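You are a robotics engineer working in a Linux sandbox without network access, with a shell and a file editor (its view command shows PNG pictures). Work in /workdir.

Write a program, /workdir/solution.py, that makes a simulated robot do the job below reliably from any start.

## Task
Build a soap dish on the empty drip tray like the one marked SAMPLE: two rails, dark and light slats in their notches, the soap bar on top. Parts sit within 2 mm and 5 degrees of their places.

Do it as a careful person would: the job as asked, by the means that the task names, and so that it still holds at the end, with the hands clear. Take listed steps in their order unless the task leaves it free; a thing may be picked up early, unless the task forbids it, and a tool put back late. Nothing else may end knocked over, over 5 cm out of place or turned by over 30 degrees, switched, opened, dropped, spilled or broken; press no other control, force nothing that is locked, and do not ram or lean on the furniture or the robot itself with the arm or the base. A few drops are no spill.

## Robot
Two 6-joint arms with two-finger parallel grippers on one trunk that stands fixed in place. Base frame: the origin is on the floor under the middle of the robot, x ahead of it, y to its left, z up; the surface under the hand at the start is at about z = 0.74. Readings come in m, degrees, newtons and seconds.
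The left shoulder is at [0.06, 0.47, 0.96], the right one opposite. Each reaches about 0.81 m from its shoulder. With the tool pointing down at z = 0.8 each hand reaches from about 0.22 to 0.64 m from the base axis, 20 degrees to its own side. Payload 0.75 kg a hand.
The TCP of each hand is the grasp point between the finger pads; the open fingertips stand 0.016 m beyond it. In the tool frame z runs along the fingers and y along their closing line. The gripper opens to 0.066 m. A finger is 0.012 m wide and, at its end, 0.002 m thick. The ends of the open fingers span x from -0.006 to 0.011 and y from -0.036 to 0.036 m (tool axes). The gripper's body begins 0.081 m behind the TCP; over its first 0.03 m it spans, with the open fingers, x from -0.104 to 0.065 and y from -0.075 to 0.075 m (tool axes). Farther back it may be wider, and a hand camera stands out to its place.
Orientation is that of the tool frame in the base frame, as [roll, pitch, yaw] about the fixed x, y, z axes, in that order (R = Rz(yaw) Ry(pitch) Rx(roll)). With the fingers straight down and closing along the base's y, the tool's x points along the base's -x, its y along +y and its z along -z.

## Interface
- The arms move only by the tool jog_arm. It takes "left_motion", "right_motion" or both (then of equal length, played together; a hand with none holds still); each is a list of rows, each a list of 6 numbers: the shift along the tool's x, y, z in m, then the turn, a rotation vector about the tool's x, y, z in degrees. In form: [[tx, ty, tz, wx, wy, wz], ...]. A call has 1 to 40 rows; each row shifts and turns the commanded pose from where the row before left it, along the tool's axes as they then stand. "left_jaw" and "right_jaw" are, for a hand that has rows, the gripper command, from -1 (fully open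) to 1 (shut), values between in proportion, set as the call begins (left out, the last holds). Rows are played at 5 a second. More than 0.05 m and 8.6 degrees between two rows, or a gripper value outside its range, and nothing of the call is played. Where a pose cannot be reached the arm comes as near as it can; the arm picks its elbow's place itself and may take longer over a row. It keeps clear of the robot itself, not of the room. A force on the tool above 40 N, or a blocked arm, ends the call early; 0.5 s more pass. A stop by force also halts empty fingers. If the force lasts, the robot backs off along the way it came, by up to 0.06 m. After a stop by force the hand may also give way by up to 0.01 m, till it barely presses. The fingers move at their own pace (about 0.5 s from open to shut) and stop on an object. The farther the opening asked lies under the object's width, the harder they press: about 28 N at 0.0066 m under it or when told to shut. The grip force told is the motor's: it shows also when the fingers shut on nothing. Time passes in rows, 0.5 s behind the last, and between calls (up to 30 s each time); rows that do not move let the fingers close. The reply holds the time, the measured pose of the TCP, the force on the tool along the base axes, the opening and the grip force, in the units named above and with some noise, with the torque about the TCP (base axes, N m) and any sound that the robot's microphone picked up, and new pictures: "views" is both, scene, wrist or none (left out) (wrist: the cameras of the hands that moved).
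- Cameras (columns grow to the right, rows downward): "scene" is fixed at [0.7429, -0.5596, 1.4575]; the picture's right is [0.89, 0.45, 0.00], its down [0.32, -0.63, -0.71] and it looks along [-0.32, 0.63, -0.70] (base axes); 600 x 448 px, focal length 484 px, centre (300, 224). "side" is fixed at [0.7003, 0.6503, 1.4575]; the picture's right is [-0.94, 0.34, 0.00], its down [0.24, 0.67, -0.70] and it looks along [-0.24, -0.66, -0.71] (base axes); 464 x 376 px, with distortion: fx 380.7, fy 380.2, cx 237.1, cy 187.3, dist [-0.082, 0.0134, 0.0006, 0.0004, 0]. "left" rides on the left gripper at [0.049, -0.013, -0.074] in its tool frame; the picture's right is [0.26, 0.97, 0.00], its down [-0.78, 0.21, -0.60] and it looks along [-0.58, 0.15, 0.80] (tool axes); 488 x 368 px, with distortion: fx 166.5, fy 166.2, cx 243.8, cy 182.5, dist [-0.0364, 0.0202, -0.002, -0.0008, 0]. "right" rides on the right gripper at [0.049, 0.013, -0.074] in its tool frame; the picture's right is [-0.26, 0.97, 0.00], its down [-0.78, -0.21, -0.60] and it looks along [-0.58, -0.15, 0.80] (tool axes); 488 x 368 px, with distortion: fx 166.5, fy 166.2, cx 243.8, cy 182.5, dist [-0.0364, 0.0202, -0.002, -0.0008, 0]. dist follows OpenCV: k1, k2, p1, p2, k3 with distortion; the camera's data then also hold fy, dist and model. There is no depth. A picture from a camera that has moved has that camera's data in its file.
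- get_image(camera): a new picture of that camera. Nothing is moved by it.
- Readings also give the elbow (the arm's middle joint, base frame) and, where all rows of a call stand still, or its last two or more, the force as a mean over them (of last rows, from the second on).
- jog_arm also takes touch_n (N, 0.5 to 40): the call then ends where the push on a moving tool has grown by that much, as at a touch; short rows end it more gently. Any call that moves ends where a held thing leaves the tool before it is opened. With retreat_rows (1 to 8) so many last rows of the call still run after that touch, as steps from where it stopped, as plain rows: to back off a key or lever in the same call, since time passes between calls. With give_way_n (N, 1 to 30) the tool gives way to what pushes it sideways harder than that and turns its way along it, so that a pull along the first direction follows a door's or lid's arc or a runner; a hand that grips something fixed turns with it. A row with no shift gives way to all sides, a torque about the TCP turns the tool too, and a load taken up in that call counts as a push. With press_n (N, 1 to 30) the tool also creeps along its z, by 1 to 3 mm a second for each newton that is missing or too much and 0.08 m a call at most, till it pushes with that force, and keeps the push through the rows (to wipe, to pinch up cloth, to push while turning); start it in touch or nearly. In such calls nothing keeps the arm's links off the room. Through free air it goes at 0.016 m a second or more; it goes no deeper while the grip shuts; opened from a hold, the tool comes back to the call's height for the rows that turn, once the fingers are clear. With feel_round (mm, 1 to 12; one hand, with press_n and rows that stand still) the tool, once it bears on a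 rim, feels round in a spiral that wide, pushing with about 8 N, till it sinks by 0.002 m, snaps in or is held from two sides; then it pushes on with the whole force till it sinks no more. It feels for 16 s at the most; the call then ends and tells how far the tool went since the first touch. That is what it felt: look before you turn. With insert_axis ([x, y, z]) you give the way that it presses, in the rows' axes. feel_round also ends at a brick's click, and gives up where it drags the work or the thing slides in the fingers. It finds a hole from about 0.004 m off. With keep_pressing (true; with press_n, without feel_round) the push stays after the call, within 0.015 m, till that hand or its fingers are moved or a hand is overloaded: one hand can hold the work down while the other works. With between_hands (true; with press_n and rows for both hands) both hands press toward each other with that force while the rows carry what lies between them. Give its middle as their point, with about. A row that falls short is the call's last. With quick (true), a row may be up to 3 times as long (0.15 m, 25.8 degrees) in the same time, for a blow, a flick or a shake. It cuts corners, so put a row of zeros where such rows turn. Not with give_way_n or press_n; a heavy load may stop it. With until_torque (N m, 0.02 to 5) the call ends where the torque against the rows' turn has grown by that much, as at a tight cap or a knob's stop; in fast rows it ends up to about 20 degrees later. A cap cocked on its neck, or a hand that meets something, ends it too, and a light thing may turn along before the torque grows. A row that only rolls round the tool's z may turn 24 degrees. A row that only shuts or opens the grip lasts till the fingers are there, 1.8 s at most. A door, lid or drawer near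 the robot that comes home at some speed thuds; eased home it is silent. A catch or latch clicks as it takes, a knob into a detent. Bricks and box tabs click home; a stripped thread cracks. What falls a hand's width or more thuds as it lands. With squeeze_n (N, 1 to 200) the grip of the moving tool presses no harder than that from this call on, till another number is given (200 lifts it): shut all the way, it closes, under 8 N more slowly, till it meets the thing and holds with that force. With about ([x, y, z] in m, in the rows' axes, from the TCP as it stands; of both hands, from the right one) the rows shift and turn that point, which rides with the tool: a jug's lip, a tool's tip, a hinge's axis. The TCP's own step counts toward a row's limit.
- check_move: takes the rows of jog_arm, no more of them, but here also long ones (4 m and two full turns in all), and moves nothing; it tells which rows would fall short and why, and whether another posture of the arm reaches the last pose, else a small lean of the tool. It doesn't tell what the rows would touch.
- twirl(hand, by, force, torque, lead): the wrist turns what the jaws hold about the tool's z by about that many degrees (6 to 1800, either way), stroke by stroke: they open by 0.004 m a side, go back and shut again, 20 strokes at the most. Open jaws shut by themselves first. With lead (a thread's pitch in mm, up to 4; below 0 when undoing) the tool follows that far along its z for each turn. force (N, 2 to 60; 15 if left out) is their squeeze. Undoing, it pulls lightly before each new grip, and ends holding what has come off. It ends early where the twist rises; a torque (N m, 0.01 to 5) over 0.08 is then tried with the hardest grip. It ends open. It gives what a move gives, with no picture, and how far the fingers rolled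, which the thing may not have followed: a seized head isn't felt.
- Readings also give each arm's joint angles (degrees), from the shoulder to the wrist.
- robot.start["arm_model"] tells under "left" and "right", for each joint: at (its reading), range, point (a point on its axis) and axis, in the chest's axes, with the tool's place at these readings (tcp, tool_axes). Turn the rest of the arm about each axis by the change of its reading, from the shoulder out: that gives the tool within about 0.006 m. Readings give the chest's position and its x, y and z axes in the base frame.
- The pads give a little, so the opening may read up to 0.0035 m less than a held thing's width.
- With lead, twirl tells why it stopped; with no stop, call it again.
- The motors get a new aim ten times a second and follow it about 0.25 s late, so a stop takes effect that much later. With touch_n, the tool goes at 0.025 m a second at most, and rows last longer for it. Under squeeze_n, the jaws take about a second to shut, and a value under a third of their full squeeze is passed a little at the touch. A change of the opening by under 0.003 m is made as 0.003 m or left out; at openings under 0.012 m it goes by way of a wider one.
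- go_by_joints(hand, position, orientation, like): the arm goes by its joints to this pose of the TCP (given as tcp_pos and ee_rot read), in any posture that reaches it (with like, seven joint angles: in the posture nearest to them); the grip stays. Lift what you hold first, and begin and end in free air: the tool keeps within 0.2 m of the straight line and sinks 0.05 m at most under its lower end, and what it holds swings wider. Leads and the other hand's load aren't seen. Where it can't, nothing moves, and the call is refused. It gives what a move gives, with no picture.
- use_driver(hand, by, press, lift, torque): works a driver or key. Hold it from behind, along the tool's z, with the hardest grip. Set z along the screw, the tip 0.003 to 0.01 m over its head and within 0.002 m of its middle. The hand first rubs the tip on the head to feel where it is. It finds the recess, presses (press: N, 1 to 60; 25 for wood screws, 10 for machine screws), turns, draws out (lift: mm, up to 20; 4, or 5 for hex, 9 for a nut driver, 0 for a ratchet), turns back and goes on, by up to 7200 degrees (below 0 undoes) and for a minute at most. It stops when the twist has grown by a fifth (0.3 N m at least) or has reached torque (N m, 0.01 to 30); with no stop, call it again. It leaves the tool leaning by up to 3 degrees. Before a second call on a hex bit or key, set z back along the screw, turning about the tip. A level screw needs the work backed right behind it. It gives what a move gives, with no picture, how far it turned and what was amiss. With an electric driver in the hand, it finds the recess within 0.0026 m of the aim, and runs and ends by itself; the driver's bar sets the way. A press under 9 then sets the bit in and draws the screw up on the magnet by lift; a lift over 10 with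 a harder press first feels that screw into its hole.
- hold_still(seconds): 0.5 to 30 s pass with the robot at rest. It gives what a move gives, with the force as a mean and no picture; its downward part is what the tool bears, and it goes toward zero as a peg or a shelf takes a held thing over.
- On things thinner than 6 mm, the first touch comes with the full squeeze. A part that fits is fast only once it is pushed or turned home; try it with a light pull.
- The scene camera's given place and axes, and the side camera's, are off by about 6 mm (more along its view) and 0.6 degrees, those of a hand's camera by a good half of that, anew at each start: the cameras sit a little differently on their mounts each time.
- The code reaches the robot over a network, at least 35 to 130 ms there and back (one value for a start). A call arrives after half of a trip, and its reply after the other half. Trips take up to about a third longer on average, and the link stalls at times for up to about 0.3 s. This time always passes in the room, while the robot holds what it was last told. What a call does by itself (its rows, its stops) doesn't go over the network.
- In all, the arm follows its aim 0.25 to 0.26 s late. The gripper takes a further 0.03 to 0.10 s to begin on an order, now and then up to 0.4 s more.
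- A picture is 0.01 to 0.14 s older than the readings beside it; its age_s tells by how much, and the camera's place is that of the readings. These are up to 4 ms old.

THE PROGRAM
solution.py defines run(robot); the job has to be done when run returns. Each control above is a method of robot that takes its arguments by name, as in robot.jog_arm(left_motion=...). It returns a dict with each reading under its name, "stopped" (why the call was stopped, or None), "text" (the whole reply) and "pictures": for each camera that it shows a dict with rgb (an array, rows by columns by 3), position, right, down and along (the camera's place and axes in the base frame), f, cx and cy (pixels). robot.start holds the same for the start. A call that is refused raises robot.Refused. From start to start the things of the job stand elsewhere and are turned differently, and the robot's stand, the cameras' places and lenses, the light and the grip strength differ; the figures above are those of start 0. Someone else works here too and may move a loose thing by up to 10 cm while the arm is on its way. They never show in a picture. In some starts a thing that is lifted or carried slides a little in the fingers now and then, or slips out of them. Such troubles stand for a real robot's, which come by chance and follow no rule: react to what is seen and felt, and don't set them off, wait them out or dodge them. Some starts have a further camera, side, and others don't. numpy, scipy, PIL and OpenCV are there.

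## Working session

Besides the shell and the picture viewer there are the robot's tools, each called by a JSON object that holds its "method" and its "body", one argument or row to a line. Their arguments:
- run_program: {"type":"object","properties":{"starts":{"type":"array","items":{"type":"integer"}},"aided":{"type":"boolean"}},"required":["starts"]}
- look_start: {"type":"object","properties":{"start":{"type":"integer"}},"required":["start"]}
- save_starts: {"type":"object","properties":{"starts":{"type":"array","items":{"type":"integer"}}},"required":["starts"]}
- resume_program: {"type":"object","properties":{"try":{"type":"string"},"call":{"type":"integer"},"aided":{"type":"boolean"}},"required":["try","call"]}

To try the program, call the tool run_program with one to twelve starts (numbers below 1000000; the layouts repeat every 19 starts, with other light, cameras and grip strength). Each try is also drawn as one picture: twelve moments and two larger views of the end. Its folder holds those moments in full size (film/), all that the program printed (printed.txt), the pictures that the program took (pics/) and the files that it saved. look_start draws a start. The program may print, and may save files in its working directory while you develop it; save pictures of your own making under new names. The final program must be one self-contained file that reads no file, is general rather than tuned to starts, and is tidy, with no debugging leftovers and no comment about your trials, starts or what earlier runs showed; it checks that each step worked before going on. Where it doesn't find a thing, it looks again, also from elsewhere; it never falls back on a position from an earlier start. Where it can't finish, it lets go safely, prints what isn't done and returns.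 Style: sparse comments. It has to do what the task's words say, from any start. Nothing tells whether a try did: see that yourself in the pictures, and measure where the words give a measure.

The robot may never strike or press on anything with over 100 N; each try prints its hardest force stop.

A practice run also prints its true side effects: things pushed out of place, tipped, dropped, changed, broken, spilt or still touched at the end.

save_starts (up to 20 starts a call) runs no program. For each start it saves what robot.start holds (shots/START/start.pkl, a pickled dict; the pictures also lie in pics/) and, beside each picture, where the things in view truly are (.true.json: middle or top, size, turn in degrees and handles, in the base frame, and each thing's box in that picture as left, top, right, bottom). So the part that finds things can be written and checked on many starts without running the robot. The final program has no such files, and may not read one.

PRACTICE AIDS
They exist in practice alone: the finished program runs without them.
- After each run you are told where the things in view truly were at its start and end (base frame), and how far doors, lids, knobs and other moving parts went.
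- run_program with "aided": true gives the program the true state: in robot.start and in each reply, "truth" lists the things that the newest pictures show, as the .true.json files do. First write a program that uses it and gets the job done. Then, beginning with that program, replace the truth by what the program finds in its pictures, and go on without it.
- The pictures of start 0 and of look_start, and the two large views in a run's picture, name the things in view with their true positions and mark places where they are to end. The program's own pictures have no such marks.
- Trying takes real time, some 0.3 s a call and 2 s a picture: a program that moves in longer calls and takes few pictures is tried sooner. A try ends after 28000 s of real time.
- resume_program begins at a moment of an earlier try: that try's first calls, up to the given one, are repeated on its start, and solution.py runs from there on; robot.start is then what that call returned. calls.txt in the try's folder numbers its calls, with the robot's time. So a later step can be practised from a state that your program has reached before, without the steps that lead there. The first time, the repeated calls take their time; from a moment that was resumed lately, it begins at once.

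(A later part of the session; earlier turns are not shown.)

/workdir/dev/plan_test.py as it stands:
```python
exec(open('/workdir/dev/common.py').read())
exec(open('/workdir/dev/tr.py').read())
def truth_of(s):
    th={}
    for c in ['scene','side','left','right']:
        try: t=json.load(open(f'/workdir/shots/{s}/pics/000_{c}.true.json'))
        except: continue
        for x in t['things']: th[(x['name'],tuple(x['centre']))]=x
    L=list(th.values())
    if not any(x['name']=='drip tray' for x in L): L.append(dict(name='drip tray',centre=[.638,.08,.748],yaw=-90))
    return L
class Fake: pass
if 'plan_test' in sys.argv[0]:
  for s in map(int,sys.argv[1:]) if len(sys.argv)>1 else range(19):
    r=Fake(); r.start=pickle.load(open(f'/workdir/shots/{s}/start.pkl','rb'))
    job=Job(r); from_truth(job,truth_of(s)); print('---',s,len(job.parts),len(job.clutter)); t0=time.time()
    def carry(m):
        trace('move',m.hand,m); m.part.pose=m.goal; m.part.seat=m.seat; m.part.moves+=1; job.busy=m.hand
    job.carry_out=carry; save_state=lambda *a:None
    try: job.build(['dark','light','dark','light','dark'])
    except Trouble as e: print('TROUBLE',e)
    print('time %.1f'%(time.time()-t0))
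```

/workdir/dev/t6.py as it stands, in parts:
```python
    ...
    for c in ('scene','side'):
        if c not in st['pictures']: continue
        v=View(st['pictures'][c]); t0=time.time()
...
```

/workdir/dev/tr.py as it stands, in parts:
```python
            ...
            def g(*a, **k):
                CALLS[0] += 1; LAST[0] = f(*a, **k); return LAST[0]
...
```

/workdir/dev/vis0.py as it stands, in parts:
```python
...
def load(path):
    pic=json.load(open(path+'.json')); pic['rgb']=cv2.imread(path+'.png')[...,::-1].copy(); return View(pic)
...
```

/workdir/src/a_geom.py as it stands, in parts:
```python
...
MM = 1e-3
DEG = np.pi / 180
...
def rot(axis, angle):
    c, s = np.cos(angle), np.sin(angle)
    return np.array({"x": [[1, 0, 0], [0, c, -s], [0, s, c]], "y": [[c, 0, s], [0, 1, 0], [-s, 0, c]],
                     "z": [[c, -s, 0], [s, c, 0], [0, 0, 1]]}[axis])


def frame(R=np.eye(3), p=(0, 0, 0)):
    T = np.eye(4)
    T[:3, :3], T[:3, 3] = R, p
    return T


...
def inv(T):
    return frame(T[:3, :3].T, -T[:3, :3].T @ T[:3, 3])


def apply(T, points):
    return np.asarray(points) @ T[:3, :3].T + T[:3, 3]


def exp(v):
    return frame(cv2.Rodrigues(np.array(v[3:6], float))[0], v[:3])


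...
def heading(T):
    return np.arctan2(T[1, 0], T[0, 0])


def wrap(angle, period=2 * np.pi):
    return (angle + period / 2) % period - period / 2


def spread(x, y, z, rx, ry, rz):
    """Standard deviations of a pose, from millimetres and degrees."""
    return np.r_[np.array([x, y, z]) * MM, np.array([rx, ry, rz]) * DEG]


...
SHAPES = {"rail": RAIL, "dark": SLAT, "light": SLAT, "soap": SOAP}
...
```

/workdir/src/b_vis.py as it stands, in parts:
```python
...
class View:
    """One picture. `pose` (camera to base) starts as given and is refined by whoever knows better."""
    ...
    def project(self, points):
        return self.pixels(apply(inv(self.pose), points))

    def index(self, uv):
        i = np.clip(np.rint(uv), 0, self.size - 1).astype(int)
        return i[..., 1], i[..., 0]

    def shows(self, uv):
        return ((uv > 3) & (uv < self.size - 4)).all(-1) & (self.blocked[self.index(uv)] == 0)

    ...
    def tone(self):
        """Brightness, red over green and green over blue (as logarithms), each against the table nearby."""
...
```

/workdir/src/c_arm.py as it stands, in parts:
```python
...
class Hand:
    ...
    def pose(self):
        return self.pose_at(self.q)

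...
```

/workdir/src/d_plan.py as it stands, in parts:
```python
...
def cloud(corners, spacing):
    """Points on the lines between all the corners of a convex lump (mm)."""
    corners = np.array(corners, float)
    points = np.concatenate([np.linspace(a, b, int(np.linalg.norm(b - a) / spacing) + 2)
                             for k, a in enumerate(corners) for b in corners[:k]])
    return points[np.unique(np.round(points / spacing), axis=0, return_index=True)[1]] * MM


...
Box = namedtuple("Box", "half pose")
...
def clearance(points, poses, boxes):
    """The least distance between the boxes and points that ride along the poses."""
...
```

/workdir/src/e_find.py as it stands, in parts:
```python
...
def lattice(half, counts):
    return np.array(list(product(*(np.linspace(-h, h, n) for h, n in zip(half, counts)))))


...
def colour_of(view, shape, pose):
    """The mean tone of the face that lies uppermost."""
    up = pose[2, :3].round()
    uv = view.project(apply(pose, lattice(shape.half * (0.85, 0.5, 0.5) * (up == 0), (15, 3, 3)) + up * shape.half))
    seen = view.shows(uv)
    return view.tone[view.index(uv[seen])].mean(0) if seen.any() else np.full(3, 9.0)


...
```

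```bash
cd /workdir && cat > dev/t7.py <<'EOF'
exec(open('/workdir/dev/common.py').read())
exec(open('/workdir/dev/plan_test.py').read())
np.set_printoptions(precision=2)
R={**pickle.load(open('/tmp/deta.pkl','rb')),**pickle.load(open('/tmp/detb.pkl','rb'))}
good=[];bad=[]
for (s,c),(f,sm,bo,P) in sorted(R.items()):
    th=truth_of(s); t=[x for x in th if x['name']=='drip tray'][0]; off=f[0][:2,3]-t['centre'][:2]
    parts=[('rail' if 'rail' in x['name'] else 'soap' if 'soap' in x['name'] else x['name'].split()[0],np.array(x['centre'][:2]),x['yaw']*DEG) for x in th if any(k in x['name'] for k in ('rail','slat','soap bar'))]
    P=sorted(P,key=lambda p:-p[0]); K=[]
    for p in P:
        out=cloud(SHAPES[p[1]].corners/MM*[1,.5,.5],6)
        if clearance(out,[p[2]],[Box(SHAPES[k[1]].half,k[2]) for k in K])>0: K.append(p)
    line=[];used=set()
    for m,k,T in K:
        d=[np.linalg.norm(T[:2,3]-off-q[1]) for q in parts]; i=int(np.argmin(d))
        if d[i]<.02 and parts[i][0]==k and abs(wrap(heading(T)-parts[i][2],np.pi))<8*DEG: used.add(i); good.append((m,d[i]/MM,wrap(heading(T)-parts[i][2],np.pi)/DEG)); line+=['ok %s %.2f'%(k,m)] if m<1.3 else []
        else:
            bad.append(m); line+=['BAD %s %.2f (%.0f,%.0f) d%.0f %s'%(k,m,*(T[:2,3]-off)/MM,d[i]/MM,parts[i][0])] if m>.85 else []
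    print(s,c,line,'MISSED',[(q[0],q[1]) for i,q in enumerate(parts) if i not in used] or '')
good=np.array(good); print(np.percentile(good,[0,5,50,95,100],axis=0).T, np.percentile(bad,[50,90,99,100]))
EOF
python dev/t7.py
```

```text
0 scene ['BAD dark 1.71 (779,-60) d216 rail', 'BAD soap 1.27 (808,1) d211 light', 'BAD rail 1.02 (751,-116) d162 rail', 'BAD rail 1.00 (701,167) d15 light', 'BAD dark 0.97 (857,-59) d281 rail', 'ok rail 0.87'] MISSED 
0 side ['BAD soap 1.76 (813,-123) d216 rail', 'BAD dark 1.54 (838,-56) d266 rail', 'BAD dark 1.31 (599,-173) d20 rail', 'BAD dark 1.17 (932,-311) d346 rail', 'BAD dark 1.04 (335,360) d127 soap', 'ok rail 1.04', 'BAD dark 1.02 (766,-105) d180 rail'] MISSED [('rail', array([ 0.61, -0.19])), ('light', array([0.69, 0.17]))]
1 scene ['BAD dark 1.66 (812,-93) d234 rail', 'BAD soap 1.32 (832,-34) d279 rail', 'BAD dark 1.10 (865,-114) d279 rail', 'ok rail 1.07', 'ok rail 1.01', 'BAD dark 0.94 (656,2) d174 dark', 'BAD dark 0.94 (768,-138) d179 rail'] MISSED 
1 side ['BAD soap 1.65 (835,-161) d241 rail', 'BAD dark 1.65 (852,-81) d276 rail', 'BAD dark 0.98 (793,-132) d204 rail', 'BAD dark 0.93 (930,-375) d387 rail'] MISSED 
2 scene ['BAD dark 1.64 (847,19) d214 light', 'BAD soap 1.62 (831,-50) d268 light', 'BAD dark 1.13 (932,-351) d525 rail', 'BAD dark 0.92 (787,-41) d246 light'] MISSED 
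2 side ['BAD soap 1.53 (832,65) d168 light', 'BAD dark 1.40 (807,2) d211 light', 'BAD dark 1.12 (659,156) d13 light', 'ok rail 1.05', 'BAD rail 0.95 (777,-55) d255 light', 'BAD dark 0.95 (862,-31) d264 light', 'BAD dark 0.91 (456,-373) d108 rail'] MISSED [('light', array([0.65, 0.17]))]
3 scene ['BAD dark 1.59 (806,27) d220 light', 'BAD soap 1.58 (811,97) d167 light', 'BAD rail 1.25 (774,-39) d252 light', 'ok rail 1.09'] MISSED 
3 side ['BAD soap 1.71 (789,-47) d259 light', 'BAD dark 1.08 (937,-292) d370 light', 'BAD dark 0.98 (748,3) d220 light'] MISSED 
4 scene ['BAD dark 1.74 (736,145) d220 soap', 'BAD soap 1.42 (748,83) d238 soap', 'BAD dark 1.03 (500,14) d19 rail', 'BAD rail 1.00 (721,200) d205 light', 'BAD rail 0.89 (529,-425) d247 rail'] MISSED [('rail', array([ 0.49, -0.  ]))]
4 side ['BAD soap 1.87 (753,70) d246 soap', 'BAD dark 1.26 (732,132) d216 soap', 'BAD rail 1.25 (374,61) d19 dark', 'BAD dark 1.14 (207,315) d169 dark', 'BAD dark 1.11 (499,-10) d13 rail', 'BAD rail 1.00 (877,312) d373 light', 'BAD rail 0.99 (743,314) d247 light'] MISSED [('rail', array([ 0.49, -0.  ]))]
5 scene ['BAD dark 1.64 (832,-38) d282 soap', 'BAD soap 1.64 (804,-103) d245 rail', 'BAD dark 1.16 (929,-358) d370 rail', 'ok light 1.12', 'BAD rail 1.04 (823,44) d212 soap', 'ok rail 1.04', 'BAD dark 1.00 (701,196) d27 soap', 'BAD dark 0.99 (763,-66) d231 rail', 'BAD rail 0.85 (842,45) d225 soap'] MISSED 
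5 side ['BAD dark 1.64 (765,-22) d235 soap', 'BAD soap 1.59 (803,32) d208 soap', 'ok rail 1.21', 'BAD dark 1.07 (603,-208) d17 rail', 'BAD dark 1.03 (476,140) d4 light', 'BAD dark 0.91 (852,-26) d284 soap', 'BAD rail 0.86 (750,-84) d210 rail'] MISSED [('rail', array([ 0.59, -0.22])), ('light', array([0.47, 0.14]))]
6 scene ['BAD dark 1.54 (760,74) d287 light', 'BAD soap 1.24 (744,146) d225 light', 'BAD dark 1.09 (578,283) d11 light', 'BAD dark 0.97 (657,66) d239 dark', 'ok rail 0.96', 'BAD dark 0.90 (701,137) d200 light', 'ok rail 0.84'] MISSED [('light', array([0.57, 0.29]))]
6 side ['BAD soap 1.51 (775,-0) d301 rail', 'BAD rail 1.09 (706,148) d196 light', 'BAD dark 0.97 (739,-18) d261 rail', 'BAD dark 0.88 (936,-278) d435 rail'] MISSED [('light', array([ 0.44, -0.04]))]
7 scene ['BAD dark 1.68 (836,-11) d258 soap', 'BAD soap 1.58 (829,-81) d298 soap', 'BAD rail 1.17 (827,63) d218 soap', 'BAD dark 1.05 (785,-69) d259 soap', 'BAD light 1.04 (741,-36) d207 soap', 'BAD dark 1.03 (933,-355) d543 rail', 'BAD dark 1.03 (320,-137) d20 rail', 'ok rail 0.95', 'BAD rail 0.93 (497,310) d90 light'] MISSED 
7 side ['BAD soap 1.80 (852,41) d249 soap', 'BAD dark 1.45 (835,-29) d268 soap', 'ok dark 1.26', 'ok rail 1.23', 'BAD light 1.22 (758,36) d167 soap', 'BAD dark 1.09 (344,-166) d18 rail', 'BAD rail 1.04 (922,-307) d505 rail', 'BAD dark 0.96 (380,-31) d12 light', 'BAD rail 0.93 (204,213) d219 dark', 'BAD dark 0.91 (810,39) d211 soap'] MISSED [('rail', array([ 0.5 , -0.03])), ('light', array([ 0.37, -0.03]))]
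8 scene ['BAD soap 1.51 (847,-27) d313 soap', 'BAD dark 1.49 (810,37) d252 soap', 'BAD dark 1.16 (885,-13) d341 soap', 'BAD dark 1.10 (815,-51) d301 soap', 'BAD dark 1.10 (930,-414) d471 rail', 'BAD dark 1.09 (363,320) d189 light', 'BAD rail 0.99 (757,102) d183 soap'] MISSED 
8 side ['BAD soap 1.67 (824,98) d250 soap', 'BAD dark 1.61 (847,32) d289 soap', 'BAD dark 1.27 (336,129) d6 light', 'BAD light 1.03 (728,37) d179 soap', 'BAD rail 0.99 (835,-53) d318 soap', 'BAD rail 0.86 (211,218) d149 light', 'BAD dark 0.85 (779,82) d209 soap', 'ok rail 0.85'] MISSED [('rail', array([ 0.37, -0.21])), ('light', array([0.54, 0.25])), ('light', array([0.33, 0.13]))]
9 scene ['BAD dark 1.73 (832,141) d232 soap', 'BAD soap 1.58 (848,208) d199 soap', 'BAD dark 1.20 (521,147) d13 light', 'BAD dark 1.15 (503,255) d11 light', 'BAD rail 1.11 (808,75) d274 soap', 'BAD rail 1.00 (225,-442) d347 rail', 'BAD rail 0.98 (506,-274) d187 rail', 'ok rail 0.94', 'BAD dark 0.94 (706,39) d195 rail', 'BAD soap 0.88 (981,434) d318 soap'] MISSED [('light', array([0.51, 0.16])), ('light', array([0.5 , 0.26]))]
9 side ['BAD soap 1.56 (865,105) d281 soap', 'BAD dark 1.51 (878,172) d244 soap', 'BAD dark 1.18 (819,-489) d563 rail', 'BAD rail 1.14 (863,240) d196 soap', 'BAD dark 1.11 (214,364) d174 dark', 'BAD rail 1.01 (509,-305) d213 rail', 'BAD dark 0.91 (720,312) d37 soap', 'BAD dark 0.88 (822,113) d249 soap', 'BAD dark 0.88 (369,411) d112 dark'] MISSED 
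10 scene ['BAD soap 1.48 (832,46) d320 soap', 'BAD soap 1.21 (665,328) d9 soap', 'BAD dark 1.05 (345,46) d10 light', 'BAD dark 1.04 (871,33) d353 soap', 'ok rail 1.03', 'BAD dark 0.92 (791,54) d294 soap', 'BAD light 0.87 (363,490) d258 light'] MISSED [('rail', array([ 0.41, -0.2 ])), ('light', array([0.54, 0.3 ])), ('light', array([0.34, 0.04])), ('soap', array([0.66, 0.32]))]
10 side ['BAD soap 1.31 (796,-145) d301 rail', 'ok rail 1.26', 'BAD dark 1.20 (819,-85) d327 rail', 'ok rail 1.07', 'BAD dark 0.93 (766,-506) d467 rail'] MISSED [('light', array([0.34, 0.04]))]
11 scene ['BAD soap 1.64 (793,180) d81 soap', 'BAD dark 1.49 (780,102) d134 soap', 'ok dark 1.15', 'BAD light 1.13 (883,-305) d335 rail', 'BAD dark 1.11 (747,168) d60 soap', 'BAD rail 0.97 (939,-129) d318 rail', 'ok rail 0.93', 'BAD light 0.92 (691,121) d108 soap', 'BAD dark 0.91 (475,-21) d21 light', 'ok soap 0.84'] MISSED [('light', array([ 0.46, -0.  ]))]
11 side ['BAD soap 1.55 (781,193) d64 soap', 'BAD soap 1.14 (722,251) d27 soap', 'BAD dark 1.10 (771,-384) d325 rail', 'BAD dark 1.06 (874,-295) d322 rail', 'BAD dark 0.99 (893,-96) d270 rail', 'ok dark 0.96', 'ok light 0.46'] MISSED [('light', array([0.61, 0.26])), ('dark', array([0.52, 0.2 ])), ('soap', array([0.72, 0.22]))]
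12 scene ['BAD dark 1.60 (788,-94) d266 rail', 'BAD soap 1.42 (806,-30) d232 rail', 'ok dark 1.24', 'BAD dark 1.24 (632,99) d18 rail', 'BAD dark 1.06 (853,-74) d297 rail', 'BAD dark 1.02 (496,-270) d16 rail', 'BAD rail 0.99 (765,-150) d300 rail'] MISSED [('rail', array([ 0.48, -0.28])), ('rail', array([0.62, 0.12]))]
12 side ['BAD dark 1.57 (818,-80) d275 rail', 'BAD soap 1.47 (803,-156) d325 rail', 'BAD dark 1.28 (491,-261) d19 rail', 'BAD dark 1.26 (633,127) d15 rail', 'BAD dark 0.93 (931,-422) d472 rail', 'BAD dark 0.91 (759,-146) d293 rail', 'BAD light 0.90 (714,-89) d223 rail'] MISSED [('rail', array([ 0.48, -0.28])), ('rail', array([0.62, 0.12]))]
13 scene ['BAD soap 1.59 (828,117) d230 dark', 'BAD dark 1.58 (810,36) d258 dark', 'BAD dark 0.96 (794,328) d217 dark', 'BAD dark 0.90 (780,114) d189 dark', 'ok rail 0.89', 'BAD dark 0.88 (337,126) d29 light'] MISSED [('dark', array([0.48, 0.24])), ('light', array([0.32, 0.15]))]
13 side ['BAD soap 1.61 (819,-92) d264 rail', 'BAD dark 1.59 (818,-10) d295 dark', 'ok rail 1.14', 'BAD dark 1.04 (203,-251) d224 dark', 'BAD dark 0.99 (773,-74) d234 rail', 'BAD rail 0.90 (840,315) d251 dark'] MISSED [('light', array([ 0.47, -0.12]))]
14 scene ['BAD soap 1.59 (831,-59) d252 rail', 'BAD rail 1.09 (803,89) d186 soap', 'BAD dark 1.09 (930,-360) d352 rail', 'BAD dark 1.06 (789,-14) d231 soap', 'BAD rail 1.05 (548,312) d179 soap', 'BAD rail 1.02 (885,24) d287 soap', 'ok light 0.96'] MISSED 
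14 side ['BAD soap 1.58 (840,91) d221 soap', 'BAD dark 1.51 (840,14) d253 soap', 'BAD light 1.14 (755,40) d169 soap', 'ok light 1.04', 'BAD rail 1.00 (517,84) d24 light', 'ok rail 0.96', 'BAD dark 0.88 (799,82) d184 soap', 'ok rail 0.88'] MISSED [('light', array([0.5, 0.1]))]
15 scene ['BAD dark 1.66 (815,-108) d360 dark', 'BAD soap 1.41 (809,-41) d325 soap', 'BAD rail 1.09 (791,-176) d327 dark', 'BAD dark 0.92 (843,274) d362 soap', 'ok rail 0.91', 'ok rail 0.90', 'BAD dark 0.89 (313,38) d7 light'] MISSED [('light', array([0.31, 0.04]))]
15 side ['BAD soap 1.61 (809,-166) d346 dark', 'ok light 1.29', 'ok rail 1.28', 'BAD rail 1.21 (764,-13) d272 soap', 'BAD dark 1.11 (936,-422) d527 dark', 'BAD light 1.02 (296,-352) d163 rail', 'BAD dark 1.00 (364,-185) d23 rail', 'BAD dark 0.94 (763,-126) d305 dark', 'BAD dark 0.94 (877,267) d389 soap', 'BAD rail 0.85 (810,264) d327 soap'] MISSED [('rail', array([ 0.34, -0.2 ]))]
16 scene ['BAD soap 1.49 (785,90) d213 dark', 'ok rail 1.07', 'BAD rail 1.07 (745,-89) d177 rail', 'BAD dark 0.99 (828,95) d254 dark', 'BAD dark 0.98 (508,-79) d13 light', 'BAD dark 0.87 (740,47) d187 dark'] MISSED [('light', array([ 0.49, -0.08]))]
16 side ['BAD dark 1.54 (773,25) d226 dark', 'BAD soap 1.52 (766,-40) d227 rail', 'BAD rail 1.07 (765,86) d195 dark', 'BAD dark 1.01 (508,-74) d13 light', 'BAD dark 0.98 (729,-46) d202 rail', 'BAD dark 0.90 (829,23) d277 dark'] MISSED [('light', array([ 0.49, -0.08]))]
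17 scene ['BAD soap 1.57 (836,117) d286 soap', 'BAD dark 1.56 (852,45) d325 soap', 'BAD rail 1.26 (890,-306) d360 rail', 'BAD dark 1.24 (872,-319) d347 rail', 'ok light 1.09', 'BAD dark 0.97 (794,100) d250 soap', 'BAD rail 0.93 (839,-34) d347 rail'] MISSED [('rail', array([ 0.54, -0.21]))]
17 side ['BAD soap 1.87 (823,-31) d334 rail', 'BAD dark 1.46 (803,39) d284 soap', 'BAD rail 1.26 (778,113) d231 soap', 'ok rail 1.24', 'BAD dark 1.10 (931,-367) d419 rail', 'ok light 1.02', 'BAD dark 0.87 (868,93) d322 soap'] MISSED 
18 scene ['BAD dark 1.76 (790,-1) d248 light', 'BAD soap 1.43 (786,-67) d216 rail', 'BAD rail 1.08 (781,62) d273 light', 'BAD dark 1.05 (747,-77) d177 rail', 'ok rail 1.03', 'BAD dark 0.92 (501,157) d49 soap'] MISSED 
18 side ['BAD dark 1.49 (784,-55) d221 rail', 'BAD soap 1.32 (788,7) d250 light', 'BAD rail 1.06 (209,274) d267 soap', 'BAD dark 0.90 (844,-58) d272 rail', 'BAD dark 0.89 (655,66) d193 light', 'BAD rail 0.87 (780,-106) d195 rail'] MISSED [('rail', array([ 0.34, -0.17])), ('dark', array([0.45, 0.12]))]
[[ 0.46  0.96  1.7   2.06  2.16]
 [ 0.14  0.76  3.16 11.23 19.69]
 [-7.27 -2.18  0.01  2.69  7.63]] [0.73 1.46 1.73 1.87]
```

```bash
cd /workdir && cat > dev/t8.py <<'EOF'
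exec(open('/workdir/dev/common.py').read())
exec(open('/workdir/dev/plan_test.py').read())
import collections
np.set_printoptions(precision=2)
R={**pickle.load(open('/tmp/deta.pkl','rb')),**pickle.load(open('/tmp/detb.pkl','rb'))}
S=collections.defaultdict(list); TR={}
for (s,c),(f,sm,bo,P) in sorted(R.items()):
    st=pickle.load(open(f'shots/{s}/start.pkl','rb')); v=View(st['pictures'][c]); th=truth_of(s)
    th=[x for x in th if x['name']!='drip tray' or s!=9]
    items=[('rail' if 'rail' in x['name'] else 'soap' if 'soap' in x['name'] else x['name'].split()[0],frame(rot('z',x['yaw']*DEG),x['centre'])) for x in th if any(k in x['name'] for k in ('rail','slat','soap bar'))]
    # register the camera from the good detections
    t=[x for x in truth_of(s) if x['name']=='drip tray'][0]; off=f[0][:2,3]-t['centre'][:2]
    A=[f[0][:3,3]];B=[np.array(t['centre'])]
    for k,T in items:
        m=[p for p in P if p[1]==k and p[0]>1.4 and np.linalg.norm(p[2][:2,3]-off-T[:2,3])<.02]
        if m: A.append(max(m,key=lambda p:p[0])[2][:3,3]); B.append(T[:3,3])
    uv=v.project(np.array(A)); B=np.array(B); g=v.given
    def res(x): v.pose=g@exp(x); return np.r_[(v.project(B)-uv).ravel()/.5,x/spread(6,6,9,.6,.6,.6)]
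    res(least_squares(res,np.zeros(6),loss='soft_l1',x_scale=1e-3).x); TR[s,c]=v.pose
    for k,T in items:
        sh=SHAPES[k]; eye=apply(inv(T),v.pose[:3,3]); sgn=np.sign(eye[1])
        if not v.shows(v.project(T[None,:3,3]))[0]: continue
        S[k+' top'].append(colour_of(v,sh,T))
        if abs(eye[1])/np.linalg.norm(eye)>.4:
            S[k+' side'].append(v.tone[v.index(v.project(apply(T,lattice(sh.half*[.8,0,.3],(12,1,3))+[0,sgn*sh.half[1],0])))].mean(0))
            S[k+' shadow'].append(v.tone[v.index(v.project(apply(T,lattice(sh.half*[.8,0,0],(12,1,1))+[0,sgn*(sh.half[1]+.005),-sh.half[2]])))].mean(0))
pickle.dump(TR,open('dev/true_cams.pkl','wb'))
for k,x in sorted(S.items()): print(k,len(x),np.percentile(np.array(x),[3,25,50,75,97],axis=0).T.round(2).tolist())
EOF
python dev/t8.py
```

```text
dark shadow 60 [[-0.61, -0.44, -0.35, -0.28, -0.15], [-0.02, -0.01, -0.0, 0.0, 0.01], [-0.05, -0.03, -0.01, 0.0, 0.03]]
dark side 60 [[-1.58, -1.46, -1.32, -1.22, -0.96], [0.08, 0.1, 0.12, 0.14, 0.18], [-0.01, 0.03, 0.06, 0.1, 0.13]]
dark top 114 [[-0.75, -0.65, -0.57, -0.52, -0.42], [0.0, 0.02, 0.03, 0.05, 0.06], [-0.16, -0.14, -0.12, -0.1, -0.06]]
light shadow 36 [[-0.54, -0.43, -0.34, -0.27, -0.18], [-0.0, 0.0, 0.01, 0.01, 0.02], [-0.01, -0.0, 0.01, 0.03, 0.06]]
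light side 36 [[-0.72, -0.68, -0.56, -0.4, -0.12], [-0.03, -0.0, 0.01, 0.03, 0.05], [-0.03, 0.05, 0.08, 0.11, 0.15]]
light top 76 [[0.06, 0.15, 0.22, 0.27, 0.35], [-0.08, -0.08, -0.06, -0.05, -0.04], [-0.08, -0.06, -0.05, -0.03, -0.01]]
rail shadow 43 [[-0.51, -0.37, -0.26, -0.19, -0.12], [-0.04, -0.0, 0.0, 0.01, 0.03], [-0.12, -0.02, -0.01, -0.0, 0.03]]
rail side 43 [[-1.04, -0.93, -0.8, -0.67, -0.54], [0.08, 0.11, 0.13, 0.14, 0.16], [0.09, 0.14, 0.17, 0.21, 0.29]]
rail top 76 [[-0.4, -0.22, -0.18, -0.14, -0.07], [0.03, 0.04, 0.05, 0.05, 0.07], [-0.03, 0.02, 0.03, 0.04, 0.07]]
soap shadow 27 [[-0.53, -0.41, -0.34, -0.28, -0.22], [-0.08, -0.04, -0.01, -0.01, -0.0], [-0.08, -0.01, -0.0, 0.01, 0.03]]
soap side 27 [[-0.68, -0.56, -0.47, -0.37, -0.13], [-0.35, -0.32, -0.3, -0.26, -0.13], [-0.11, -0.09, -0.06, -0.03, 0.01]]
soap top 38 [[0.12, 0.22, 0.26, 0.28, 0.33], [-0.38, -0.37, -0.36, -0.35, -0.31], [-0.18, -0.17, -0.16, -0.15, -0.14]]
```

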